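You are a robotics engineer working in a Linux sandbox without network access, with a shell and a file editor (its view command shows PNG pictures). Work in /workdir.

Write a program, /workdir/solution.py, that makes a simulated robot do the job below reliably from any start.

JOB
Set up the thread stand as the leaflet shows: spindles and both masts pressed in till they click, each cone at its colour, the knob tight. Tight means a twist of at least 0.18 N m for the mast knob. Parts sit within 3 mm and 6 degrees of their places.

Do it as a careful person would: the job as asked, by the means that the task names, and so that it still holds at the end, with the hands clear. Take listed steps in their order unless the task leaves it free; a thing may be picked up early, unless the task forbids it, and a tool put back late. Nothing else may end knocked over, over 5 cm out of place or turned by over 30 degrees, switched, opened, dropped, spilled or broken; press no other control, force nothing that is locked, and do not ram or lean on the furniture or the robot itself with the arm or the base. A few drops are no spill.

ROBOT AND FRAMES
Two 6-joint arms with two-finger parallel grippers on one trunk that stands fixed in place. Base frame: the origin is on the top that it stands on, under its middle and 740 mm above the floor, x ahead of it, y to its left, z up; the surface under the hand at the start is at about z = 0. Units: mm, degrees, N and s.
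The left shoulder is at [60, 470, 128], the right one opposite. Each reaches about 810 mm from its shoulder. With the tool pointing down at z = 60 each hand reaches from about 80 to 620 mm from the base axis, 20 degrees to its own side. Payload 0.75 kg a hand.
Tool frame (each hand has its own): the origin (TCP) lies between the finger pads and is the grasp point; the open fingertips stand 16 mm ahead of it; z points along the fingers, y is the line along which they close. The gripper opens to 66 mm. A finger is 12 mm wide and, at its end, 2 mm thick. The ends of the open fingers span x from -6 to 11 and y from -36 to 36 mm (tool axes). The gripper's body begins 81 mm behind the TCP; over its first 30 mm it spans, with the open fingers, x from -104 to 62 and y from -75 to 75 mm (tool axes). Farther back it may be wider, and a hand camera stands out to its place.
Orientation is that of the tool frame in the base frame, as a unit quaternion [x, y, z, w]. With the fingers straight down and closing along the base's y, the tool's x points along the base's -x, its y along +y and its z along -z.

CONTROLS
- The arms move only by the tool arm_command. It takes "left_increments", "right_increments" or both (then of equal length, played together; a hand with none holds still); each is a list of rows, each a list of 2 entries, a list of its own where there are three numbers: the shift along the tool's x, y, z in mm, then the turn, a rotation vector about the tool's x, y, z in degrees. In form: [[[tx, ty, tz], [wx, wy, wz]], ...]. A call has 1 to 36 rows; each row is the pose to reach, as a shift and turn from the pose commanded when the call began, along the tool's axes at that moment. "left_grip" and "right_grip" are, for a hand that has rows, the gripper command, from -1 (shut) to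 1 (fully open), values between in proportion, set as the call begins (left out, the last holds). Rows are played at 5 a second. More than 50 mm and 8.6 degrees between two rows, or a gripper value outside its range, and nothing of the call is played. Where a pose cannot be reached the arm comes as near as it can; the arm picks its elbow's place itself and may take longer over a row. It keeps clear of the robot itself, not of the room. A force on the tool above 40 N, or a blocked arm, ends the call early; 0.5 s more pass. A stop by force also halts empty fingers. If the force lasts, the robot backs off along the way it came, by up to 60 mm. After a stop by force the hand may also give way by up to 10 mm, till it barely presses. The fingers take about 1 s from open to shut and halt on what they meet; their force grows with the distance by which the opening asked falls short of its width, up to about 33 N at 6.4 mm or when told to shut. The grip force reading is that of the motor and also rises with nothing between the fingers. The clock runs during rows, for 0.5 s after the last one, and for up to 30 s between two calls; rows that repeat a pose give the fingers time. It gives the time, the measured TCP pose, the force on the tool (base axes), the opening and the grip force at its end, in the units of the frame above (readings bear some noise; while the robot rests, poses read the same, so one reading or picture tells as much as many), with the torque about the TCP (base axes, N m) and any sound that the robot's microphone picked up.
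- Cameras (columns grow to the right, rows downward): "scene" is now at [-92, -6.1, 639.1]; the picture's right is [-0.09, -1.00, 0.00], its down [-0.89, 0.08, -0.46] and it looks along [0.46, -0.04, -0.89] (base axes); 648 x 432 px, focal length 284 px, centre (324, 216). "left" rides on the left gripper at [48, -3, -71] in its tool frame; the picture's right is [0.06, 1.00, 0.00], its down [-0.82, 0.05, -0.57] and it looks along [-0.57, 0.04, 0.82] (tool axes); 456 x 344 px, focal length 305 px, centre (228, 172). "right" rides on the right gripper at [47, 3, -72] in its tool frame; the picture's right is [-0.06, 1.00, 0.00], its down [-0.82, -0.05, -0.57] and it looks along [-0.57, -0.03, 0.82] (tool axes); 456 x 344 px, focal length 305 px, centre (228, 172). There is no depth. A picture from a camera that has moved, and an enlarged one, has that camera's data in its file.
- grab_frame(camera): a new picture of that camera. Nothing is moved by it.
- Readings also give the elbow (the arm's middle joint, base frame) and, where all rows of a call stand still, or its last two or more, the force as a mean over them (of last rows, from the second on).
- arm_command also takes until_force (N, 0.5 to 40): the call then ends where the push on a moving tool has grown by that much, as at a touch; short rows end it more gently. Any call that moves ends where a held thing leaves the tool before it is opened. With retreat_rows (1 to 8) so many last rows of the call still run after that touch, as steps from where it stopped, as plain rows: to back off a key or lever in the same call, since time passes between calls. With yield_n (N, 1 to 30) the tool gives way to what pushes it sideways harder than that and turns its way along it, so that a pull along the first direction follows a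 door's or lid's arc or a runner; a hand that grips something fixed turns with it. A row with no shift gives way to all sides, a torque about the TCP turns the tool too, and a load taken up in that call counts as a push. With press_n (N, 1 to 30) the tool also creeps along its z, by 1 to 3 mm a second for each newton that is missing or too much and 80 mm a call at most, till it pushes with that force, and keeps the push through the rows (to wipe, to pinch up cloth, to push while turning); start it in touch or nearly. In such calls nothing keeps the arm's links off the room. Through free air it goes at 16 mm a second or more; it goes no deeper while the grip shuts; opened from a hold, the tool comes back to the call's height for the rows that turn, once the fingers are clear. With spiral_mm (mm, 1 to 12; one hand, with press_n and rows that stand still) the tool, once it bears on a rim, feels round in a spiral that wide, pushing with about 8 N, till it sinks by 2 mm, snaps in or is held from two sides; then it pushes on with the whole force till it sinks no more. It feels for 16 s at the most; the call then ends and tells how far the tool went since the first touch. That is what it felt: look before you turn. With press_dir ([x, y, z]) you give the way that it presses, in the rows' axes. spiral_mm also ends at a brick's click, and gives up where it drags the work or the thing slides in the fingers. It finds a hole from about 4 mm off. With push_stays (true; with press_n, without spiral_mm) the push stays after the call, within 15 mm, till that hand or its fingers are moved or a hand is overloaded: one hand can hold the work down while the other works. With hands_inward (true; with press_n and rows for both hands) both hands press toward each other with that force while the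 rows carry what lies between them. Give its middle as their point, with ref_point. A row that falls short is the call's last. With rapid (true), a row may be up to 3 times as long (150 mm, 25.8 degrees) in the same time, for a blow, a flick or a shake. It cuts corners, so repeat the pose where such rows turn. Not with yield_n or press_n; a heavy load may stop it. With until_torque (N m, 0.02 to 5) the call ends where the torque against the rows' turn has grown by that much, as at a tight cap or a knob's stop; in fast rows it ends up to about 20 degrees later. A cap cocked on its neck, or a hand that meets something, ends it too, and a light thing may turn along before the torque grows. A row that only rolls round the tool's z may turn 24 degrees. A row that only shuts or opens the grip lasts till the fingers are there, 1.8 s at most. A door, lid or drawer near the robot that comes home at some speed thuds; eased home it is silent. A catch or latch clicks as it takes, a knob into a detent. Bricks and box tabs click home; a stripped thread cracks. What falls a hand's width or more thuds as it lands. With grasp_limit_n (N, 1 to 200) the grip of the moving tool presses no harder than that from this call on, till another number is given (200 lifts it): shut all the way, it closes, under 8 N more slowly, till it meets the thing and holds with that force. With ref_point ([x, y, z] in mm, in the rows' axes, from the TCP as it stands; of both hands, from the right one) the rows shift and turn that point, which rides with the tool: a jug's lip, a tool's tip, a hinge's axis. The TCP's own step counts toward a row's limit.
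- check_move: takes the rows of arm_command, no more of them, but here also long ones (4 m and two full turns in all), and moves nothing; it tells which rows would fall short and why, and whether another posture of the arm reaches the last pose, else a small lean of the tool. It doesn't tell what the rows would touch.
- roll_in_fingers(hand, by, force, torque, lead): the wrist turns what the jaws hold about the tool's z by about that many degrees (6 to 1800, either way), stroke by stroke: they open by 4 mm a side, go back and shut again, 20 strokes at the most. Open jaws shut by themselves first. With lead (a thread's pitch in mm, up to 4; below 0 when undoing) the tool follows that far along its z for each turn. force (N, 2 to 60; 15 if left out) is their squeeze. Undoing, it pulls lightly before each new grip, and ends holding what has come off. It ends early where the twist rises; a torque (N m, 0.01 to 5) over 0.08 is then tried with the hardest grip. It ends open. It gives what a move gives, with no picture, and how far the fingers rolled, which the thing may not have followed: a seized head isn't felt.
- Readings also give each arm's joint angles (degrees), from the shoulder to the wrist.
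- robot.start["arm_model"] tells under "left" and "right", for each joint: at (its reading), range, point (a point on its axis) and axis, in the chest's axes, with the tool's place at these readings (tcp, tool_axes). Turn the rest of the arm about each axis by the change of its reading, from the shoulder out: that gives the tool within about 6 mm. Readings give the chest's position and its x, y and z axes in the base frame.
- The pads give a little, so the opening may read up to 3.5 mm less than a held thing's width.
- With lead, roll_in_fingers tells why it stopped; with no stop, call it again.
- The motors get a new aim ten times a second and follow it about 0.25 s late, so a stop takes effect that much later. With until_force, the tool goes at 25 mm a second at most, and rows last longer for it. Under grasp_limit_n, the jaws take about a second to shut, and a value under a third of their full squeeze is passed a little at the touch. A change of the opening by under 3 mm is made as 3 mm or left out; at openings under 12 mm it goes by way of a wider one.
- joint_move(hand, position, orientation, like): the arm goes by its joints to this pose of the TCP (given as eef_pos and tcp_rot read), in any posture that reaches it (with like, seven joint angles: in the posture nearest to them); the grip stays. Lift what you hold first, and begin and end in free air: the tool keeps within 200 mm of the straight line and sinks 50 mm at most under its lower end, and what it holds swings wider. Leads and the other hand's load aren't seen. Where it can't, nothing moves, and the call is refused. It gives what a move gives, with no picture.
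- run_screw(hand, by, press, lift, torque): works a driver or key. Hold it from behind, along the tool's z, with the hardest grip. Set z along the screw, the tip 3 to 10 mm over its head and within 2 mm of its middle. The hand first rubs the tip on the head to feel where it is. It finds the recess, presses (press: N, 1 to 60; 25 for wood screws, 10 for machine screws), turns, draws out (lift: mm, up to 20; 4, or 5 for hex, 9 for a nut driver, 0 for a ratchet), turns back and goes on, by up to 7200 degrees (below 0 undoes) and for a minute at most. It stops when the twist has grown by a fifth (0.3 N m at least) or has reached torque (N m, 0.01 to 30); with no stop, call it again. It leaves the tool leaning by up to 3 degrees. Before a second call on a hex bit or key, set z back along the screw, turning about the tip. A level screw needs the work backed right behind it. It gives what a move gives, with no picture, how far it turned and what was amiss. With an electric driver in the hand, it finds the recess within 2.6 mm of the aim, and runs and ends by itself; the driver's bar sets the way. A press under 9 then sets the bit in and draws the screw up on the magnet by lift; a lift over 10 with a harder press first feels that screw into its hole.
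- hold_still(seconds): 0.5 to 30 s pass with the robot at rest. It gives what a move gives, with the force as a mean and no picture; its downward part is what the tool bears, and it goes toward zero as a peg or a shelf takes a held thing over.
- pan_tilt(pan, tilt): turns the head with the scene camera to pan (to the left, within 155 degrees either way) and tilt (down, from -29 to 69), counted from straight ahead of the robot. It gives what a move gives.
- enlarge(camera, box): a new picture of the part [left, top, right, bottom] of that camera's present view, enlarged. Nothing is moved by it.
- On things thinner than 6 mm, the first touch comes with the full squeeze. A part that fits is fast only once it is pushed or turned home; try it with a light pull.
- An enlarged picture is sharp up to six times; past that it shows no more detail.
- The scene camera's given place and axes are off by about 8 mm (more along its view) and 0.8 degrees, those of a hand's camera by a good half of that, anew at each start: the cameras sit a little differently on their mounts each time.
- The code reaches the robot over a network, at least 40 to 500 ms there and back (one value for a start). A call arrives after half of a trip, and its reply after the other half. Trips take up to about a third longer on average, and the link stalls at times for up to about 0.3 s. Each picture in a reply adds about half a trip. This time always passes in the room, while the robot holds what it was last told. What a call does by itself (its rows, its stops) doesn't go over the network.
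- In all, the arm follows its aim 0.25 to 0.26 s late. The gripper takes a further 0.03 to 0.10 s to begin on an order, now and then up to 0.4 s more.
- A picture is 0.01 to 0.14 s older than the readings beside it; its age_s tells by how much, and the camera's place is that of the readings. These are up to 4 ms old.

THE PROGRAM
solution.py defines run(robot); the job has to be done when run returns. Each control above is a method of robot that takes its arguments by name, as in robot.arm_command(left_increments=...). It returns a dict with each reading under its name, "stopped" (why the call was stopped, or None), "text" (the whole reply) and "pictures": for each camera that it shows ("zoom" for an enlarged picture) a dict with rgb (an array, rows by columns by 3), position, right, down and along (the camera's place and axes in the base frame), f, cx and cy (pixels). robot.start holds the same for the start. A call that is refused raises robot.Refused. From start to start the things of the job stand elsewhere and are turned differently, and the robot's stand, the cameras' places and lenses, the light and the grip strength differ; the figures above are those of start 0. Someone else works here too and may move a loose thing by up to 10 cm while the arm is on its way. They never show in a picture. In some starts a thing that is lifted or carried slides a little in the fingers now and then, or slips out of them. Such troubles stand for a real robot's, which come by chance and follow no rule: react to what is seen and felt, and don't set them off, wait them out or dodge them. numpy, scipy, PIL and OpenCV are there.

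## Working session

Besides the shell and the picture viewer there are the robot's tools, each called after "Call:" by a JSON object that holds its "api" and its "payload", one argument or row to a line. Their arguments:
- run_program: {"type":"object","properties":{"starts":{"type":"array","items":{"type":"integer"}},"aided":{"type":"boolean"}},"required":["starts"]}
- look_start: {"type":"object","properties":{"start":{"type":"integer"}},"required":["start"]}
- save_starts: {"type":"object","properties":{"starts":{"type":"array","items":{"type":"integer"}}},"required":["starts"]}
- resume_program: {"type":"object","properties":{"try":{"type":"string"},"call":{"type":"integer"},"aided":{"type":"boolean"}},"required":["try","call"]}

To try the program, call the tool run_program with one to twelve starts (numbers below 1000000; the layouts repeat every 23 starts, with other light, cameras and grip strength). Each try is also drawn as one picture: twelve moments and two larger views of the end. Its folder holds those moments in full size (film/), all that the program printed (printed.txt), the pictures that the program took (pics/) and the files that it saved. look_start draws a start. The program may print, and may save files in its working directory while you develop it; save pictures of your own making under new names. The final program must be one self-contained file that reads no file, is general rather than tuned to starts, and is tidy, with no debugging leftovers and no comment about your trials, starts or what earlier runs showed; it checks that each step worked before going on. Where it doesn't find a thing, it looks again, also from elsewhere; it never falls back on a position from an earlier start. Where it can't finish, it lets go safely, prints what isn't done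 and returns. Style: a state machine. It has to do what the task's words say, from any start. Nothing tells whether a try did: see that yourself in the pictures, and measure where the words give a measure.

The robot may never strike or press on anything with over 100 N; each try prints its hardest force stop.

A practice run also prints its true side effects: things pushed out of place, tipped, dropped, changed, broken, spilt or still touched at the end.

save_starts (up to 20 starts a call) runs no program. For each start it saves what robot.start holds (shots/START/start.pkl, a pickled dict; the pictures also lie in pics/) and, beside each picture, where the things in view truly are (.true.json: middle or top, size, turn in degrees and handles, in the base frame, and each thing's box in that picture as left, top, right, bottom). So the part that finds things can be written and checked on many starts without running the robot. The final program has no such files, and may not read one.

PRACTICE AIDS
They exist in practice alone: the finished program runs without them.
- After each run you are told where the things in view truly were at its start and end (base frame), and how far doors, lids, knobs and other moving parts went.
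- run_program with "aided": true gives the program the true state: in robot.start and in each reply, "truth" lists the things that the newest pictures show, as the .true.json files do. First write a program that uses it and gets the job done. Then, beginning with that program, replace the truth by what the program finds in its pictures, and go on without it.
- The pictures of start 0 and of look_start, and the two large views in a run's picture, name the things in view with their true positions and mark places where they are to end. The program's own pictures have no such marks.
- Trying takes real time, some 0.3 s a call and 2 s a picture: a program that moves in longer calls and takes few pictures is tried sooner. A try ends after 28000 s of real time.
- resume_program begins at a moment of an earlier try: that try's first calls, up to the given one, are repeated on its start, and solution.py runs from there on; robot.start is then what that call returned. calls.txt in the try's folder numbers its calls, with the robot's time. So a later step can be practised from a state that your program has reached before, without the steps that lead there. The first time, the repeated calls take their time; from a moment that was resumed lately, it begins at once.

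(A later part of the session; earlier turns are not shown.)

```bash
cd /workdir && cat src/c_shapes.py
```

```text
# ---------------------------------------------------------------- the parts

# Each part's frame lies in the middle of its underside. The base's x runs along its row of seats.
SEATS = {"orange": -145.0, "teal": -60.0, "purple": 60.0, "yellow": 145.0}
SEAT_RADIUS, SEAT_TOP, PLATE_TOP, SOCKET_TOP = 28.0, 23.2, 11.3, 39.0
TAG_Y = -41.2


def base_shape(o):
    for x in SEATS.values():
        o.ring((x, 0, SEAT_TOP), SEAT_RADIUS, BRIGHT, 28)
        o.ring((x, 0, SEAT_TOP - 0.5), 3.64, DARK, 10, facing=(-0.2, 2))
        o.rectangle((x, TAG_Y, PLATE_TOP), (19.6, 7.1), ANY, 5)
    o.rectangle((0, -3.45, PLATE_TOP), (184.25, 48.05), BRIGHT, 9, near=False)
    o.rectangle((0, 0, SOCKET_TOP), (14.2, 14.2), BRIGHT, 6)
    o.rectangle((0, 0, SOCKET_TOP), (7.9, 7.9), DARK, 4)


def rack_shape(o):
    o.rectangle((0, 0, 25), (97, 20), RED, 5, near=False)
    o.rectangle((0, 0, 0), (97, 20), RED, 5, far=False)


def spindle_shape(o):
    if o.eye[2] - 87 > 0.45 * norm(o.eye[:2]):
        o.ring((0, 0, 87), 3.5, GREY if norm(o.eye - UP * 87) > 75 else ANY, 28)
    else:
        o.flanks(5.8, 81, 3.5, 87, ANY, 3)
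        o.ring((0, 0, 87), 3.5, ANY, 8, facing=(-2, -0.3))
    o.ring((0, 0, 10), 5.8, ANY, 16, facing=(0.1, 2))
    o.flanks(5.8, 14, 5.8, 78, ANY, 8)


def holder_shape(o):
    o.ring((0, 0, 32), 6.4, DARK, 16)
    o.ring((0, 0, 32), 13.2, BLACK, 24, facing=(-2, -0.4))
    o.ring((0, 0, 32), 13.2, BRIGHT, 16, facing=(-0.1, 2))
    o.ring((0, 0, 4), 23.9, BLACK, 40, facing=(-0.3, 0))
    o.ring((0, 0, 0), 23.9, BLACK, 40, facing=(0, 2))


def cone_shape(o):
    o.ring((0, 0, 86.5), 12.8, BRIGHT, 28, facing=(0.15, 2))
    if o.eye[2] - 95 < 0.3 * norm(o.eye[:2]):
        return CONE.silhouette(o)
    o.ring((0, 0, 95), 12.8, BRIGHT, 28, facing=(-2, 0))
    o.ring((0, 0, 95), 8.8, DARK, 24)
    o.ring((0, 0, 82.7), 21.3, ANY, 32, facing=(-2, -0.2))
    o.ring((0, 0, 7), 29.8, ANY, 32, facing=(0, 2))
    o.flanks(29.8, 8, 21.8, 78, ANY, 14)


def mast_shape(o):
    o.rectangle((0, 0, 158), (4.7, 4.7), GREY, 1.5)
    o.rectangle((0, 0, 141), (7.7, 7.7), GREY, 2, far=False)
    o.post(7.7, 5, 141, ANY, 20)
    o.rectangle((0, 0, 0), (7.7, 7.7), ANY, 3, far=False)


def extension_shape(o):
    o.ring((0, 0, 115), 1.9, ANY, 16, facing=(-2, -0.1))
    o.flanks(2.7, 108, 2.7, 113, ANY, 3)
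    o.rectangle((0, 0, 104), (4.7, 4.7), ANY, 1.5, far=False)
    o.rectangle((0, 0, 90), (7.6, 7.6), GREY, 2, far=False)
    o.post(7.6, 45, 90, ANY, 8)
    o.rectangle((0, 0, 26.4), (7.7, 7.7), BRIGHT, 2, far=False)
    o.rectangle((0, 0, 0), (9.2, 9.2), BLACK, 2.5, far=False)
    o.post(9.2, 0, 20, BLACK, 5)


def bar_shape(o):
    o.rectangle((0, 0, 14), (160, 11.6), BLACK, 6, near=False)
    o.rectangle((0, 0, 0), (160, 11.6), BLACK, 6, far=False)
    o.rectangle((0, 0, 13.3), (5.15, 5.15), DARK, 2.5)
    for x in SEATS.values():
        o.ring((x, 0, 14.7), 6.9, BRIGHT, 14)
        o.ring((x, 0, 14.7), 2.8, DARK, 8)


def edgewise_bar_shape(o):
    eye = o.eye - UP * 7
    for y, z in itertools.product((-1, 1), (-1, 1)):
        if (eye[1] * y > 11.6) != (eye[2] * z > 7):
            o.line((-160, 11.6 * y, 7 + 7 * z), (160, 11.6 * y, 7 + 7 * z), (0, y, z), BLACK, 40)
    for side in (-1, 1):
        y = 11.6 * np.sign(eye[1]) * np.sign(160 - eye[0] * side)
        o.line((160 * side, y, 0), (160 * side, y, 14), (side, 0, 0), BLACK, 8)
    for x in SEATS.values():
        if abs(eye[2]) > 7 + 0.25 * norm(eye - (x, 0, 0)):
            o.ring((x, 0, 7 + 7.3 * np.sign(eye[2])), 6.9, BRIGHT, 14)


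def knob_shape(o):
    o.ring((0, 0, 16), 15, RED, 32, facing=(-2, 0))
    o.ring((0, 0, 0.7), 15, RED, 32, facing=(0.05, 2))
    o.ring((0, 0, 18), 13.06, ANY, 32)


def upturned_knob_shape(o):
    KNOB.silhouette(o)
    o.ring((0, 0, 0), 3, DARK, 32)


def finger_corners(opening, side):
    """A finger's corners as the hand's camera sees them, from its outer side round its tip."""
    corners = np.array([[15.97, 15.29, -20], [9.56, 1.22, 11.76], [6.7, -1.46, 11.76],
                        [0.68, -1.5, 11.33], [-9.71, 1.12, -20]])
    return (corners + [0, opening / 2, 0]) * [1, side, 1]


def open_fingers_shape(o):
    for side in (-1, 1):
        outer, tip, front, back, inner = finger_corners(66, side)
        o.line(tip, outer, (1, 0, 1), DARK, 20)
        o.line(front, back, (0, -side, 0), DARK, 8)
        o.line(back, inner, (0, -side, 0), DARK, 20)


def block(half_x, half_y, bottom, top, x=0.0, y=0.0, radius=0.0):
    """A solid: an upright box, widened all round by radius."""
    return x, y, half_x, half_y, radius, bottom, top


def rod(radius, bottom, top, x=0.0, y=0.0):
    return block(0, 0, bottom, top, x, y, radius)


@functools.cache
def skin(solid, spacing=12.0):
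    """Points all over a solid's sides."""
    x, y, half_x, half_y, radius, bottom, top = solid
    if radius:
        a = np.linspace(0, 2 * np.pi, max(8, int(7 * radius / spacing)), endpoint=False)
        rim = radius * np.c_[np.cos(a), np.sin(a)]
    else:
        xs, ys = (np.linspace(-h, h, int(2 * h / spacing) + 2) for h in (half_x, half_y))
        rim = np.array([(u, v) for u in xs for v in ys if abs(u) == half_x or abs(v) == half_y])
    heights = np.linspace(bottom, top, int((top - bottom) / (2 * spacing)) + 2)
    return np.array([(x + u, y + v, z) for z in heights for u, v in rim])


@dataclass(eq=False)
class Kind:
    """A kind of thing: how it looks, and for a part how it is held and where it goes."""

    name: str
    shape: object
    solids: tuple
    patch: tuple = None     # the solid that shows the thing's colour
    profile: tuple = None   # its half width at some heights
    contrast: tuple = None  # what sets it off from its background
    sides: int = 0          # turns about z that leave it the same; 0 for a round thing
    grip: float = 0.0       # height of the fingers' hold on it
    width: float = 0.0      # its width there
    tilts: tuple = None     # how far the hand may be tilted on it, backward and forward
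    entry: float = 0.0      # its height over the table where it meets its place on the stand
    seat: float = 0.0       # and where it is home
    drop: float = 4.0       # it may be let go this far above its seat

    def skin(self):
        return np.vstack([skin(solid) for solid in self.solids])

    @property
    def height(self):
        return max(solid[-1] for solid in self.solids)

    def sections(self):
        a = np.arange(self.sides or 24) * 2 * np.pi / (self.sides or 24) + np.pi / 4
        rim = np.c_[np.cos(a), np.sin(a), 0 * a] * (np.sqrt(2) if self.sides else 1)
        return np.array([rim * half + UP * z for half, z in self.profile])

    def silhouette(self, o):
        """Its shape when it has fallen over. The sides of a square part mirror the table; only its upper face shows."""
        corners = np.argsort(self.sections[0] @ o.up)[-2 if self.sides else 0:]
        o.silhouette(self.sections[:, corners], self.contrast, 1.6 + self.height / 80)

    def lying(self):
        """Its pose on its side, with its middle over the origin and its top towards x."""
        half, z = np.transpose(self.profile)
        height, slope = min((np.max(half * np.cos(s) + (z - self.height / 2) * np.sin(s)), s)
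                            for s in np.arange(0, 30, 0.5) * DEG)
        return pose(UP * height, rot_y(np.pi / 2 + slope)) @ pose(-UP * self.height / 2)

    def rests(self):
        """The poses in which it can come to rest at the origin, each with its shape there."""
        rests = [(T, self.shape) for T in turned_round(max(2 * self.solids[0][2], 30), self.sides or np.inf)]
        if self.profile:
            rests += [(T @ self.lying, self.silhouette) for T in turned_round(max(self.height, 48))]
        if self is BAR:
            rests += [(T @ EDGEWISE, edgewise_bar_shape) for T, _ in rests]
        return rests + [(UPTURNED, upturned_knob_shape)] * (self is KNOB)

    def tumbles(self):
        """Likewise for when it has come down on something else, at any slant."""
        tumbles = []
        for lean in np.array([0, 13, 27, 50, 72, 90, 108]) * DEG if self.profile else ():
            slanted = pose(R=rot_y(lean)) @ pose(-UP * self.height / 2)
            slanted = shifted(slanted, -UP * apply(slanted, self.sections)[..., 2].min())
            tumbles += [(T @ slanted, self.shape if lean < 30 * DEG else self.silhouette)
                        for T in turned_round(max(self.height, 64) * np.sin(lean))]
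        return tumbles


def turned_round(size, sides=1):
    """Turns about z, so close together that no heading of a thing of this size is missed."""
    period = 2 * np.pi / sides
    return [flat(0, 0, yaw) for yaw in np.linspace(0, period, int(period * size / 14) + 1, endpoint=False)]


BASE = Kind("base", base_shape,
            (block(185, 48.5, 0, PLATE_TOP, y=-3.5), block(14.2, 14.2, 0, SOCKET_TOP),
             *[rod(SEAT_RADIUS, 0, SEAT_TOP, x) for x in SEATS.values()]),
            patch=block(185, 48.5, 11, 12, y=-3.5), sides=1)
RACK = Kind("rack", rack_shape, (block(97, 20, 0, 25),), patch=block(97, 20, 5, 24), sides=2)
SPINDLE = Kind("spindle", spindle_shape, (rod(5.8, 0, 87),),
               profile=((3.6, 0), (3.6, 10), (5.8, 10), (5.8, 81), (3.5, 87)), contrast=SHINY,
               grip=64, width=11.6, tilts=(-20 * DEG, 20 * DEG), entry=SEAT_TOP, seat=12.7)
HOLDER = Kind("cone holder", holder_shape, (rod(24, 0, 5), rod(17.5, 5, 32)), patch=rod(17, 2, 28),
              profile=((23.9, 0), (23.9, 4), (18, 4), (15, 30), (13.2, 32)), contrast=BLACK,
              grip=18, width=33.5, tilts=(-15 * DEG, 30 * DEG), entry=99.7, seat=SEAT_TOP, drop=20)
CONE = Kind("cone", cone_shape, (rod(30, 0, 30), rod(27.2, 30, 60), rod(23.8, 60, 83), rod(12.8, 83, 95)),
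            profile=((23, 0), (23, 7), (29.5, 7), (21.3, 82), (12.8, 85.5), (12.8, 95)), contrast=ANY,
            patch=rod(23, 8, 70), grip=66, width=47, tilts=(-40 * DEG, 50 * DEG), entry=99.7, seat=26, drop=22)
MAST = Kind("lower mast", mast_shape, (block(8, 8, 0, 141), block(5, 5, 141, 158)), sides=4,
            profile=((7.8, 0), (7.8, 141), (4.8, 141), (4.8, 158)), contrast=ANY,
            grip=125, width=15.5, tilts=(-20 * DEG, 20 * DEG), entry=SOCKET_TOP, seat=12, drop=10)
EXTENSION = Kind("mast extension", extension_shape,
                 (block(9.5, 9.5, 0, 24), block(7.8, 7.8, 24, 90), block(5, 5, 90, 104), rod(3, 104, 115)),
                 profile=((9.3, 0), (9.3, 22), (7.7, 22), (7.7, 90), (4.8, 90), (4.8, 104), (2.6, 104), (2.6, 115)),
                 contrast=ANY, patch=rod(9, 2, 20), sides=4,
                 grip=68, width=15.3, tilts=(-20 * DEG, 20 * DEG), entry=170, seat=151.5)
BAR = Kind("guide bar", bar_shape, (block(160, 11.6, 0, 14.7),), patch=block(160, 11.6, 7, 14), sides=2,
           grip=9.5, width=23.2, tilts=(-15 * DEG, 15 * DEG), entry=266.5, seat=241.5, drop=5.5)
KNOB = Kind("knob", knob_shape, (rod(15, 0, 18),), patch=rod(14, 3, 17),
            profile=((15, 0), (15, 16), (13, 18)), contrast=RED,
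            grip=12, width=29, tilts=(-30 * DEG, 30 * DEG), entry=266.5, seat=261)

ORDER = (SPINDLE, HOLDER, CONE, MAST, EXTENSION, BAR, KNOB)
CLICK_IN = (SPINDLE, MAST, EXTENSION)
UPTURNED = pose(UP * KNOB.height, rot_y(np.pi))                 # the knob upside down
EDGEWISE = pose((0, 7, 12), turn((np.pi / 2, 0, 0)))            # the guide bar on its edge

# Where the spindles and the lower mast stand in their rack, along it and up.
RACK_SLOTS = [(SPINDLE, x, 15.0) for x in (-77.0, -39.0, -1.0, 37.0)] + [(MAST, 77.0, 4.0)]


# ---------------------------------------------------------------- the hand

PAD = np.array([2.5, 0.0, 9.0])     # where the fingers hold a thing, in the tool's frame
TIPS = np.array([3.0, 0.0, 16.0])   # where the shut fingers end
RAIL = block(24, 56, -120, -78)     # the fingers slide along it

# Points all over the hand but for its fingers: rail, wrist, camera and the housing opposite it.
PALM = np.vstack([skin(solid) for solid in (
    RAIL, block(12, 56, -120, -78), rod(34, -200, -120), block(20, 14, -95, -62, x=44),
    block(41, 24, -145, -85, x=-65), block(41, 12, -145, -85, x=-65))])


def finger_points(opening, side, back=-78.0):
    """Points all over a finger, from its tip to so far behind the TCP."""
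    points = []
    for z in np.linspace(16, back, int((16 - back) / 12) + 1):
        s = (16 - z) / 94
        for x, y in itertools.product(np.linspace(-2 - 26 * s, 9.5 + 18 * s, 2 + int(4 * s)),
                                      np.linspace(-1.5 + 7 * s, 1.5 + 40 * s, 2 + int(2.9 * s))):
            points.append((x, side * (opening / 2 + y), z))
    return np.array(points)


@functools.cache
def hand_points(opening):
    return np.vstack([PALM, finger_points(opening, -1), finger_points(opening, 1)])
```

```bash
cd /workdir && cat src/b_fit.py
```

```text
# ---------------------------------------------------------------- fitting outlines to pictures

# What tells a thing's side of an edge from the other side, as weights on log R, G, B.
BRIGHT = np.ones(3) / 3
DARK = -BRIGHT
GREY = np.array([0.55, -1.95, 1.4])     # against the table's green and the rack's wood, lit or in shadow
BLACK = GREY + 0.4 * DARK
SHINY = GREY + 0.7 * BRIGHT
RED = np.array([0.7, -0.7, 0.0])
ANY = np.zeros(3)

# Log red and log blue over green, less those of the table.
TABLE_CHROMA = np.float32([-0.24, -0.12])
COLOURS = {"table": (0, 0), "white": (0.2, 0.08), "black": (0.2, 0.08), "wood": (0.5, -0.2), "red": (1.0, 0.1),
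           "orange": (0.8, -0.36), "teal": (-0.5, 0.17), "purple": (0.53, 0.7), "yellow": (0.3, -0.8)}
NEAREST_COLOUR = np.argmin([norm(np.dstack(np.mgrid[-64:64, -64:64]) / 50 - c) for c in COLOURS.values()], 0)


class View:
    """A picture, with the pose that its camera reported and the pose that it really had.

    cover holds for each pixel the height below which something else hides what is there.
    """

    def __init__(self, picture, camera):
        self.camera, self.rgb, self.f = camera, picture["rgb"], picture["f"]
        u, _, vt = np.linalg.svd(np.array([picture[k] for k in ("right", "down", "along")]).T)
        self.reported = self.pose = pose(picture["position"], u @ vt)
        self.centre = np.array([picture["cx"], picture["cy"]])
        self.size = np.array(self.rgb.shape[1::-1])
        self.cover = np.full(self.rgb.shape[:2], -np.inf, "f4")
        self.blurred = {}

    def soft(self, sigma):
        if sigma not in self.blurred:
            self.blurred[sigma] = np.log(cv2.GaussianBlur(self.rgb.astype("f4"), (0, 0), sigma) + 30)
        return self.blurred[sigma]

    def pixels(self, in_camera):
        return in_camera[..., :2] / np.maximum(in_camera[..., 2:], 1) * self.f + self.centre

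    def project(self, points):
        return self.pixels(apply(inv(self.pose), points))

    def rays(self, uv):
        xy = (np.asarray(uv, float) - self.centre) / self.f
        return np.concatenate([xy, np.ones_like(xy[..., :1])], -1) @ self.pose[:3, :3].T

    def on_plane(self, uv, z):
        """The points at height z that these pixels show."""
        rays = self.rays(uv)
        return self.pose[:3, 3] + rays * (z - self.pose[2, 3]) / np.minimum(rays[..., 2:], -1e-3)

    def at(self, image, uv):
        i = np.clip(uv, 0, self.size - 1).astype(int)
        return image[i[..., 1], i[..., 0]]

    def sees(self, uv, z):
        return ((uv > 3) & (uv < self.size - 3)).all(-1) & (z > self.at(self.cover, uv))

    def hide(self, points, top=np.inf, margin=2.5):
        """Covers what lies behind a convex body with these corners, up to the height top."""
        c = apply(inv(self.pose), points)
        c = c[c[:, 2] > 15]
        if len(c) > 2:
            hull, mask = cv2.convexHull(self.pixels(c).astype("i4")), np.zeros(self.cover.shape, "u1")
            cv2.fillConvexPoly(mask, hull, 1)
            cv2.polylines(mask, [hull], True, 1, int(2 * margin * self.f / np.median(c[:, 2])) + 2)
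            v, u = np.nonzero(mask)
            rays, middle = self.rays(np.c_[u, v]), points[:, :2].mean(0)
            away = max(norm(middle - self.pose[:2, 3]) - norm(points[:, :2] - middle).max(), 0)
            met = self.pose[2, 3] + away * rays[:, 2] / (norm(rays[:, :2]) + 1e-9)
            self.cover[v, u] = np.maximum(self.cover[v, u], np.minimum(met, top))

    def news(self, earlier=None):
        """The pixels near uncovered edges, but for those that an earlier view from the same place has too."""
        busy = self.cover == -np.inf
        for image in (self.soft(1.5), self.soft(1.5) - (earlier.soft(1.5) if earlier else 0)):
            slope = norm(np.dstack(np.gradient(image, axis=(0, 1))))
            busy &= slope > 3.5 * np.median(slope)
        return cv2.dilate((cv2.blur(busy.astype("f4"), (11, 11)) > 0.25).astype("u1"), np.ones((9, 9))) > 0

    def sample(self, uv, sigma):
        return sample(self.soft(sigma), uv)

    def colours(self):
        """For each pixel, its place in COLOURS, judged against the table's green."""
        light = np.log(cv2.GaussianBlur(self.rgb.astype("f4"), (0, 0), 1.2) + 10)
        chroma = light[..., ::2] - light[..., 1:2]
        green = (chroma.mean(-1) < -0.12) & (np.abs(chroma[..., 0] - chroma[..., 1]) < 0.3)
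        chroma -= np.median(chroma[green], 0) if green.sum() > 500 else TABLE_CHROMA
        steps = np.clip(chroma * 50 + 64.5, 0, 127).astype("u1")
        colours = NEAREST_COLOUR[steps[..., 0], steps[..., 1]]
        table, level = (colours == 0).astype("f4"), light.mean(-1)
        near = [cv2.blur(cv2.blur(a, (121, 121)), (121, 121)) for a in (level * table, table)]
        around = (near[0] + 0.01 * np.median(level)) / (near[1] + 0.01)
        colours[(colours == 1) & (level < around - 0.25)] = 2
        colours[(colours == 0) & (level < around - 0.55)] = 2
        return colours

    def shows(self, colour, points):
        """Which of these points are in view, and which of those have this colour."""
        c = apply(inv(self.pose), points)
        uv = self.pixels(c)
        seen = self.sees(uv, np.asarray(points)[..., 2]) & (c[..., 2] > 20)
        return seen, seen & (self.at(self.colours, uv) == list(COLOURS).index(colour))


def sample(image, uv):
    points = (uv - 0.5).astype("f4").reshape(-1, 2)
    padded = np.pad(points, ((0, 256 - len(points) % 256), (0, 0))).reshape(-1, 256, 2)
    values = cv2.remap(image, padded, None, cv2.INTER_LINEAR, borderMode=cv2.BORDER_REPLICATE)
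    return values.reshape((-1,) + image.shape[2:])[:len(points)].reshape(uv.shape[:-1] + image.shape[2:])


class Outline:
    """Points on the edges of a thing that can be seen from eye, in the thing's frame, as is up."""

    def __init__(self, eye, up):
        self.eye, self.up, self.rows = eye, up, []

    def add(self, points, along, outward, contrast, shown=True):
        rows = np.hstack(np.broadcast_arrays(points, along, outward, contrast))
        self.rows.append(rows[np.broadcast_to(shown, len(rows))])

    def line(self, a, b, outward, contrast, n):
        a, b = np.array(a, float), np.array(b, float)
        steps = (np.arange(n)[:, None] + 0.7) / (n + 0.4)
        self.add(a + (b - a) * steps, (b - a) / norm(b - a), outward, contrast)

    def ring(self, centre, radius, contrast, n, facing=(-2, 2)):
        """A level circle, as far as its cosine towards the eye lies within facing."""
        a = np.arange(n) * 2 * np.pi / n
        out = np.c_[np.cos(a), np.sin(a), np.zeros(n)]
        points = np.add(centre, radius * out)
        cosine = ((self.eye - points) * out).sum(1) / norm(self.eye - points)
        self.add(points, np.cross(UP, out), out, contrast, (cosine > facing[0]) & (cosine < facing[1]))

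    def flanks(self, r0, z0, r1, z1, contrast, n):
        """The two silhouette lines of a cone round the z axis."""
        cosine = (r0 + (r1 - r0) / (z1 - z0) * (self.eye[2] - z0)) / (norm(self.eye[:2]) + 1e-9)
        if abs(cosine) < 0.95:
            for side in (-1, 1):
                out = rot_z(np.arctan2(self.eye[1], self.eye[0]) + side * np.arccos(cosine))[:, 0]
                self.line(out * r0 + UP * z0, out * r1 + UP * z1, out, contrast, n)

    def rectangle(self, centre, half, contrast, spacing, near=True, far=True):
        """A level rectangle; near and far choose the sides that face the eye or face away."""
        for axis, side in itertools.product((0, 1), (-1, 1)):
            out, along = np.eye(3)[axis] * side, np.eye(3)[1 - axis] * half[1 - axis]
            middle = np.add(centre, out * half[axis])
            if near if (self.eye - middle) @ out > 0 else far:
                n = max(3, round(2 * half[1 - axis] / spacing))
                self.line(middle - along, middle + along, out, contrast, n)

    def post(self, half, z0, z1, contrast, n):
        """The two silhouette edges of an upright square bar."""
        for sx, sy in itertools.product((-1, 1), (-1, 1)):
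            if (self.eye[0] * sx > half) != (self.eye[1] * sy > half):
                out = np.array([sx, sy, 0.0])
                self.line(out * half + UP * z0, out * half + UP * z1, out, contrast, n)

    def silhouette(self, sections, contrast, spacing):
        """The border of a body that runs through these rings of corners, seen from any side."""
        ahead = sections.mean((0, 1)) - self.eye
        axes = np.linalg.svd(ahead[None])[2][1:].T

        def seen(points):
            return ((points - self.eye) @ axes / ((points - self.eye) @ ahead)[:, None] * (ahead @ ahead)).astype("f4")
        hulls = [corners[cv2.convexHull(seen(corners), returnPoints=False)[:, 0]]
                 for corners in np.concatenate([sections[:-1], sections[1:]], 1)]
        borders = [seen(hull) for hull in hulls]
        for hull, border in zip(hulls, borders):
            ends = np.cumsum(norm(np.roll(border, -1, 0) - border))
            steps = np.arange(spacing / 2, ends[-1], spacing)
            i = np.searchsorted(ends, steps)
            along = (np.roll(hull, -1, 0) - hull)[i]
            points = hull[i] + along * (1 - (ends[i] - steps) / np.diff(ends, prepend=0)[i])[:, None]
            out = np.cross(along, points - self.eye)
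            out *= (np.sign((out * (points - hull.mean(0))).sum(1)) / norm(out))[:, None]
            free = [all(cv2.pointPolygonTest(border, p, False) < 0 for border in borders)
                    for p in seen(points + 0.7 * out).tolist()]
            self.add(points, along / norm(along)[:, None], out, contrast, np.array(free, bool))


def outline_in(view, shape, T):
    """A shape's edge points at pose T that the view shows: points, pixels, normals, contrasts."""
    M = inv(view.pose) @ T
    outline = Outline(inv(M)[:3, 3], T[2, :3])
    shape(outline)
    points, along, out, contrast = np.split(np.vstack(outline.rows), 4, axis=1)
    in_camera = apply(M, points)
    uv = view.pixels(in_camera)
    normal = (view.pixels(apply(M, points + 0.1 * along)) - uv)[:, ::-1] * [1, -1]
    normal /= norm(normal)[:, None] + 1e-9
    normal *= np.where(((view.pixels(apply(M, points + 0.1 * out)) - uv) * normal).sum(1) < 0, -1, 1)[:, None]
    shown = view.sees(uv, apply(T, points)[:, 2]) & (in_camera[:, 2] > 20)
    return points[shown], uv[shown], normal[shown], contrast[shown]


def edge_strength(step, contrast):
    return np.where(contrast.any(-1), (step * contrast).sum(-1), 0.58 * norm(step))


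def nearest_edges(view, uv, normal, contrast, reach):
    """How far along each normal the best edge lies, in pixels, and how strong it is."""
    step = 1.0 if reach <= 6 else 2.0 if reach <= 16 else 3.0
    t = np.arange(-np.ceil(reach / step) - 2, np.ceil(reach / step) + 3) * step
    across = (normal[:, ::-1] * [1, -1])[:, None, None] * (np.array([-1.5, 0, 1.5]) * step)[:, None]
    profile = view.sample(uv[:, None, None] + normal[:, None, None] * t[:, None, None] + across, 0.7 * step).mean(2)
    s = edge_strength(profile[:, :-2] - profile[:, 2:], contrast[:, None])
    middle, t = s[:, 1:-1], t[2:-2]
    peak = (middle >= s[:, :-2]) & (middle > s[:, 2:]) & (middle > 0)
    i = np.arange(len(uv))
    j = np.argmax(np.where(peak, np.sqrt(np.abs(middle)) * np.exp(-0.5 * (t / reach) ** 2), -1), 1)
    a, b, c = s[i, j], s[i, j + 1], s[i, j + 2]
    offset = t[j] + step * np.clip(0.5 * (a - c) / np.minimum(a - 2 * b + c, -1e-9), -0.5, 0.5)
    return offset, np.where(peak[i, j], b, 0)


class Fit:
    """A shape's pose fitted to the edges in some views, starting from a guess.

    quality is the share of the outline in view that was found, faint edges counting less,
    count the number of points found, and information the inverse covariance of the pose.
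    """

    def __init__(self, views, shape, guess, spread, reaches=(12, 8, 5, 3, 2, 2), faint=0.03):
        self.shape, self.pose = shape, guess
        self.quality, self.count, self.information = 0.0, 0, np.zeros((6, 6))
        moved = np.zeros(6)
        for reach in reaches:
            rows = np.vstack([self.measure(view, reach) for view in views])
            shown = len(rows)
            rows = rows[rows[:, 7] > faint]
            if len(rows) < 6:
                self.quality, self.count = 0.0, 0
                return
            J, offset, trust = rows[:, :6] @ spread, rows[:, 6], np.minimum(rows[:, 7] / (4 * faint), 1)
            step = np.zeros(6)
            for scale in np.maximum(reach / np.array([2, 3, 4, 5]), 0.5):
                weight = trust / (1 + ((offset - J @ step) / scale) ** 2) ** 2 / (2 * scale) ** 2
                step = np.linalg.solve(J.T @ (J * weight[:, None]) + np.eye(6), J.T @ (weight * offset) - moved)
            moved += step
            self.pose = self.pose @ nudge(spread @ step)
            found = np.abs(offset - J @ step) < 0.6 * max(reach, 2)
            self.count, self.quality = int(found.sum()), np.sqrt(trust[found]).sum() / shown
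            self.information = rows[:, :6].T @ (rows[:, :6] * weight[:, None])

    def measure(self, view, reach):
        points, uv, normal, contrast = outline_in(view, self.shape, self.pose)
        if not len(points):
            return np.zeros((0, 8))
        M = inv(view.pose) @ self.pose
        c = apply(M, points)
        g = np.c_[normal, -(normal * c[:, :2]).sum(1) / c[:, 2]] * view.f / c[:, 2:] @ M[:3, :3]
        return np.c_[g, np.cross(points, g), np.transpose(nearest_edges(view, uv, normal, contrast, reach))]


def spread(shift, rise=0.0, lean=0.0, yaw=0.0, pivot=0.0):
    """How far a pose may be off in its own axes, leaning about a point at height pivot."""
    modes = np.diag(np.r_[np.broadcast_to(shift, 2), rise, np.broadcast_to(lean, 2), yaw].astype(float))
    modes[:3, 3:] = np.cross(UP * pivot, modes[3:, 3:].T).T
    return modes


def search(view, shape, T, spans, about=None, step=3.0, count=1, cap=0.25):
    """The poses near T at which a shape's outline meets the most edges, with their scores.

    spans tells how far it may be shifted along and turned about the axes of the frame about.
    """
    about = T if about is None else about
    outline = outline_in(view, shape, T)
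    points, uv, normal, contrast = (column[::len(column) // 130 + 1] for column in outline)
    if len(uv) < 8:
        return [(T, -1.0)]
    local, to_camera = apply(inv(about) @ T, points), inv(view.pose) @ about
    travels = np.array([np.median(norm(view.pixels(apply(to_camera @ nudge(x), local)) - uv)) for x in np.diag(spans)])
    while np.prod(2 * np.round(travels / step) + 1) > 12000:
        step *= 1.15
    steps = [np.arange(-n, n + 1) / max(n, 1) for n in np.round(travels / step)]
    nudges = np.array(list(itertools.product(*steps))) * spans
    moved = local @ Rotation.from_rotvec(-nudges[:, 3:]).as_matrix() + nudges[:, None, :3]
    at, half, sigma = view.pixels(apply(to_camera, moved)), normal * step * 0.8, round(0.7 * step, 1)
    strength = edge_strength(view.sample(at - half, sigma) - view.sample(at + half, sigma), contrast)
    scores = (np.clip(strength, -cap / 3, cap) * view.sees(at, apply(T, points)[:, 2])).mean(1) / cap
    best = []
    for _ in range(count):
        i = scores.argmax()
        best.append((about @ nudge(nudges[i]) @ inv(about) @ T, scores[i]))
        scores[np.abs(((at - at[i]) * normal).sum(-1)).mean(1) < 1.5 * step] = -1
    return best


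def locate(view, shape, guess, spans, loose, about=None):
    """The best fit of a shape, tried at the guess and at the likeliest poses within spans of it."""
    starts = [guess] + [T for T, _ in search(view, shape, guess, spans, about, count=4)]
    fits = [Fit([view], shape, T, loose, reaches=(6, 4, 3, 2, 2)) for T in starts]
    expected = 0.7 * len(outline_in(view, shape, guess)[0])
    for fit in fits:
        fit.quality *= min(1, (len(outline_in(view, shape, fit.pose)[0]) + 1) / (expected + 1))
    return max(fits, key=lambda fit: fit.quality - 0.002 * effort(fit.pose, guess))
```

```bash
cd /workdir && awk '/== #5(0|1|2|3|4|5|6|7|8|9)[0-9] (pick|place|press|tighten)/{p=1} p' runs/056_start165/log.txt | cut -c1-210 | tail -130
```

```text
      glide [-0.72 -0.17  0.18] [-0.1  0.3  0.3] z 77.7 [-0.2, 0.1, 1.0]
      opening 0 15.2 32.9
      held [ 1.31 -0.41  0.34 -0.1  -0.37 -0.  ]
      glide [ 0.45 -0.48 -0.76] [-0.1 -0.2 -0.2] z 97.4 [0.3, 0.7, -2.4]
== #532 place t=1078
   #534 held_extension q=0.70 n=40 d [ 0.7  0.   0.1  0.2 -0.8  0. ] at [207.5 -52.8 184.1]
   #534 base q=1.00 n=44 d [-0.4 -0.3  0.   0.   0.   0.2] at [207.5 -55.8   0. ]
      glide [-1.95  0.1  -0.11] [ 0.1 -0.  -0.1] z 255.9 [0.1, 0.7, 1.4]
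      glide [ 0.69 -0.    0.02] [-0.   0.   0.4] z 249.9 [0.1, 1.3, 2.4]
      glide [-0.15  0.05 -0.62] [-0.   0.3 -0.4] z 242.9 [1.8, 5.0, 0.9]
      glide [-0.49  0.35  0.63] [ 0.1 -0.2  0.4] z 233.4 [1.7, 4.1, 0.7]
      glide [-0.2  -0.18  3.56] [ 0.1 -0.1 -0.2] z 227.9 [1.1, 5.3, 1.2]
      glide [-0.01 -0.35  3.49] [ 0.2  0.1 -0.2] z 227.9 [1.5, 2.9, 1.0]
      glide [0.19 0.09 2.47] [0.3 0.1 0.2] z 227.9 [-0.3, -0.4, 13.0]
      opening 35.3 35.2 0.1
      glide [ 1.54  0.38 -2.38] [-0.4 -0.1 -0.2] z 296.5 [-1.7, -4.2, -3.7]
   #545 placed_extension q=0.80 n=60 d [-0.   0.4  1.2  0.3  0.3 -0.1] at [207.3 -55.6 152.7]
== #545 choose t=1100
== #545 press t=1100
press mast extension right
      glide [-0.41 -0.37  1.18] [-0.1  0.1  0.2] z 291.8 [1.6, 5.4, 3.2]
      glide [-0.75  0.25  1.12] [ 0.1 -0.1  0.3] z 286.8 [2.3, 6.0, 2.8]
      press 12 [-0.46 -1.23 -1.84] F [0.4, -1.0, -1.7]
      press 18 [ 0.71 -2.62 -4.43] F [0.8, 0.8, 13.1]
      press 23 [-0.73 -2.55 -4.77] F [-1.1, 0.3, 18.7]
      #552 arm_command ['heard: snap']
      press 27 [-0.51 -2.06 -5.72] F [0.1, 0.0, 26.0]
      glide [ 0.5   0.01 -0.91] [-0.4 -0.1  0.1] z 299.8 [-1.3, -4.7, -3.6]
== #554 choose t=1116
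== #554 pick t=1116
pick guide bar [ 317.44 -362.18    0.  ] lean 0 to 0.0 [207.54 -55.81 241.5 ] lean 0 right tilt 0 0 cost 1.5
   #556 bar q=0.88 n=115 d [-2.2 -0.3 -1.1  0.   0.2  0. ] at [ 315.2 -361.9   -1.1]
      glide [ 0.87  0.08 -0.02] [-0.1 -0.2 -0. ] z 26.4 [0.5, 0.0, 2.3]
   #558 bar q=0.78 n=76 d [-2.1  0.4  2.   0.   0.  -0.1] at [ 313.4 -361.     0.9]
      glide [-0.39  1.14  0.08] [-0.  -0.2  0.2] z 23.4 [0.4, -0.1, 1.9]
      glide [-0.17 -0.09 -0.24] [-0.  -0.1 -0.2] z 19.4 [0.1, 0.9, 1.6]
      opening 0 23.2 33.4
      held [-0.15  0.82  0.84 -0.24  0.03  0.07]
      glide [-0.39 -0.78 -0.26] [-0.1  0.5 -0. ] z 38.5 [0.2, -0.2, -4.5]
== #562 place t=1132
   #564 held_bar q=0.87 n=74 d [ 0.1 -0.2 -0.1  0.   0.5  0.1] at [207.1 -56.8 280.5]
      glide [-0.26 -0.28 -0.2 ] [-0. -0.  0.] z 293.3 [1.4, 6.3, 1.7]
      glide [-0.19 -0.52 -0.54] [ 0.  -0.1  0. ] z 287.3 [1.8, 6.1, 2.8]
      glide [-0.62 -1.53 -0.79] [ 0. -0.  0.] z 279.8 [1.1, 5.4, 1.9]
      glide [-0.5  -1.31 -0.14] [ 0.1 -0.1  0.1] z 264.3 [1.4, 5.2, 1.4]
      glide [-0.53 -0.9   2.24] [ 0.3 -0.2  0.1] z 258.8 [0.6, 1.2, 14.6]
      opening 43.2 43.2 0.1
      glide [-0.61 -2.25  0.58] [ 0.3 -0.1 -0.1] z 286.3 [-1.9, -4.5, -4.4]
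   #573 placed_bar q=0.98 n=118 d [-0.8 -0.   1.6  0.3  0.4  0. ] at [207.  -56.4 243.1]
== #573 choose t=1151
== #573 pick t=1151
pick knob [ 346.14 -451.94    0.  ] lean 0 to 0.0 [207.54 -55.81 261.  ] lean 0 right tilt 10 10 cost 0.5
   #575 knob q=0.83 n=53 d [-2.9  0.8 -1.3  0.   0.  -0. ] at [ 343.5 -450.4   -1.3]
      glide [ 0.03  0.63 -0.36] [-0.1 -0.1  0.1] z 28.8 [0.7, 0.6, 2.2]
   #577 knob q=0.88 n=57 d [ 0.3  0.  -0.4  0.   0.1 -0. ] at [ 343.8 -450.4   -1.8]
      glide [ 0.13 -0.02 -0.74] [-0.   0.  -0.1] z 23.5 [0.4, 1.2, 2.8]
      glide [-0.3   0.01 -0.1 ] [-0.   0.  -0.1] z 19.5 [0.4, 0.3, 2.4]
      opening 0 28.8 32.9
      held [ 0.38  0.82  0.69  0.14 -0.12 -0.3 ]
      glide [-0.4  -0.2   0.81] [-0.4  0.2 -0. ] z 38.8 [0.6, -1.2, -3.4]
== #581 place t=1167
   #583 held_knob q=0.97 n=52 d [ 0.5 -0.   0.4  0.1  0.5 -0. ] at [206.3 -56.2 281.2]
   #583 base q=1.00 n=33 d [ 0.  -0.2  0.   0.   0.   0.1] at [207.7 -55.9   0. ]
      glide [-1.21 -0.19  0.62] [ 0.  -0.2  0.3] z 295.7 [1.8, 4.4, 3.6]
      glide [-1.49 -0.1   0.68] [ 0.3 -0.1  0.3] z 289.7 [1.0, 5.5, 2.3]
      glide [-0.59 -0.17 -1.07] [0.2 0.1 0.1] z 286.2 [-0.2, 0.6, 4.1]
      glide [-0.31 -0.22  2.95] [0.1 0.1 0.1] z 280.7 [1.0, 1.7, 2.6]
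      glide [0.43 0.92 0.74] [ 0.2 -0.   0.1] z 280.7 [0.7, 1.7, 14.1]
      opening 49 48.8 0.1
      glide [-0.22  0.55 -1.79] [-0.3  0.1  0. ] z 307.1 [-0.6, -4.1, -3.8]
   #592 placed_knob q=0.90 n=59 d [0.6 0.5 0.2 0.1 0.5 0. ] at [207.8 -55.1 261.2]
== #592 choose t=1187
== #592 tighten t=1187
   #594 knob q=0.78 n=52 d [ 0.8  0.2  1.4 -0.1  0.   0. ] at [208.1 -55.2 262.4]
      roll -149.3 lag -0.7 [207.34 -55.42 296.86] F [-2.1, -5.5, -3.7] M [0.07, -0.03, 0.0] 45.6
      glide [-0.06 -0.03 -0.56] [-0.  -0.2  0.4] z 287.5 [2.7, 4.6, 3.3]
      glide [ 0.01 -0.42 -0.63] [ 0.2 -0.1  0.2] z 282.5 [1.3, 4.5, 2.1]
      glide [-0.08 -0.53  2.34] [ 0.2 -0.  -0.1] z 279.5 [1.3, 3.5, 1.6]
      opening 0 28.4 33.4
      bear [208.01 -55.86 281.65] [1.1, 2.9, 18.1]
      roll 149.6 lag 0.4 [207.59 -55.62 280.67] F [0.3, 2.1, 12.1] M [0.13, 0.05, 0.04] 28.0
      opening 44 44.0 0.0
      roll -149.3 lag -0.7 [207.41 -55.99 281.8 ] F [0.2, 0.2, 0.8] M [-0.1, 0.08, 0.01] 44.0
      glide [-0.62 -0.24 -2.12] [-0.3 -0.1  0.3] z 279.5 [-0.3, 1.3, 2.1]
      opening 0 28.0 33.0
      roll 149.6 lag 0.4 [207.54 -54.7  275.94] F [-0.9, -1.4, 1.7] M [0.05, 0.1, 0.04] 28.0
      opening 44 44.0 0.0
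      roll -149.0 lag -1.0 [208.56 -54.63 272.74] F [-1.9, -3.8, -3.0] M [0.07, 0.01, 0.0] 44.0
      glide [0.76 0.21 0.33] [ 0.2 -0.1 -0.2] z 279.5 [0.6, 1.1, -1.6]
      opening 0 28.0 33.1
      #612 arm_command ['heard: pop']
      roll 149.7 lag 0.3 [208.37 -54.76 284.35] F [0.3, 1.1, -2.7] M [-0.22, 0.11, 0.09] 28.0
      opening 44 44.0 0.1
      roll -149.1 lag -0.9 [208.6  -54.42 286.17] F [-0.3, 0.3, -1.0] M [-0.02, -0.01, 0.01] 44.0
      glide [0.75 0.76 0.02] [-0.1 -0.  -0.2] z 279.5 [-0.4, 2.1, 0.8]
      opening 0 28.0 32.4
      roll 149.4 lag 0.6 [207.49 -53.32 276.23] F [0.7, 1.5, 4.7] M [-0.05, -0.06, 0.05] 28.0
      opening 44 44.0 0.0
      roll -149.3 lag -0.7 [207.99 -54.09 274.94] F [-0.9, -1.6, -0.7] M [0.05, 0.01, 0.0] 44.0
      glide [-0.06 -0.36 -0.44] [-0.  -0.1  0.3] z 279.5 [1.0, 4.8, 1.5]
      opening 0 28.0 32.4
      roll 149.8 lag 0.2 [206.69 -56.23 280.79] F [1.8, 6.1, 3.5] M [-0.1, 0.18, 0.03] 28.0
      opening 44 44.0 0.0
      roll -149.0 lag -1.0 [207.92 -56.91 281.36] F [1.8, 2.7, 0.9] M [0.0, 0.04, -0.01] 44.0
      glide [ 0.18 -0.75  0.3 ] [-0.1 -0.  -0.1] z 279.5 [-0.8, -4.1, -3.0]
      opening 0 28.8 32.9
      roll 149.5 lag 0.5 [208.17 -54.01 278.55] F [0.1, 0.4, 0.5] M [0.01, -0.11, 0.02] 28.8
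      opening 44 43.6 0.0
      roll -149.0 lag -1.0 [208.45 -53.5  278.77] F [1.6, 1.5, 3.1] M [-0.08, 0.01, -0.03] 43.6
      glide [-0.19  0.45  0.58] [ 0.1 -0.1  0.4] z 279.5 [1.8, 6.2, 2.5]
      opening 0 28.8 32.6
      roll 149.8 lag 0.2 [207.28 -55.4  280.15] F [0.0, 2.6, 0.1] M [0.02, 0.16, 0.02] 28.8
      opening 44 43.6 0.0
      roll -149.0 lag -1.0 [208.01 -56.24 281.37] F [-0.2, -0.4, -1.2] M [0.07, -0.03, -0.02] 43.6
      opening 0 28.8 33.3
      #636 arm_command ['stopped in row 11 (right hand): the torque grew by the amount asked; the commanded pose is now the measured one']
      roll -53.2 lag 0.0 [207.61 -57.18 281.52] F [0.2, 1.0, -0.5] M [-0.07, 0.16, -0.34] 28.8
      roll -53.3 lag 1.1 [207.69 -57.12 281.52] F [0.9, 1.4, 3.3] M [-0.01, 0.1, -0.15] 28.8
      roll -52.9 lag 1.7 [207.64 -57.1  281.53] F [-0.3, -1.2, 0.4] M [0.06, -0.01, 0.01] 28.8
      roll -51.9 lag 1.7 [207.67 -57.33 281.72] F [-0.8, -2.5, -0.1] M [0.18, -0.15, -0.06] 28.8
      roll -51.0 lag 1.8 [207.81 -57.26 281.69] F [0.7, 2.9, 0.2] M [-0.06, 0.07, 0.02] 28.8
      roll -49.9 lag 1.7 [207.64 -57.29 281.58] F [-0.6, -3.5, 0.0] M [0.13, 0.0, 0.04] 28.8
      roll -49.0 lag 1.8 [207.66 -57.25 281.76] F [-0.3, -4.6, -0.7] M [0.25, -0.17, 0.0] 28.8
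      roll -48.0 lag 1.8 [207.84 -57.35 281.86] F [0.5, -0.3, 0.4] M [0.02, 0.0, 0.0] 28.8
      roll -47.2 lag 2.0 [207.77 -57.32 281.9 ] F [-0.6, -3.4, -1.0] M [0.07, 0.03, 0.02] 28.8
      roll -47.0 lag 2.8 [207.56 -57.18 281.93] F [0.8, 0.6, -0.6] M [-0.12, 0.2, 0.35] 28.8
      opening 44 44.0 0.0
      glide [ 0.11  1.82 -7.88] [-1.1  0.5  1.2] z 303.7 [-2.6, -6.2, -4.6]
== #648 choose t=1316
== #648 finish t=1316
```

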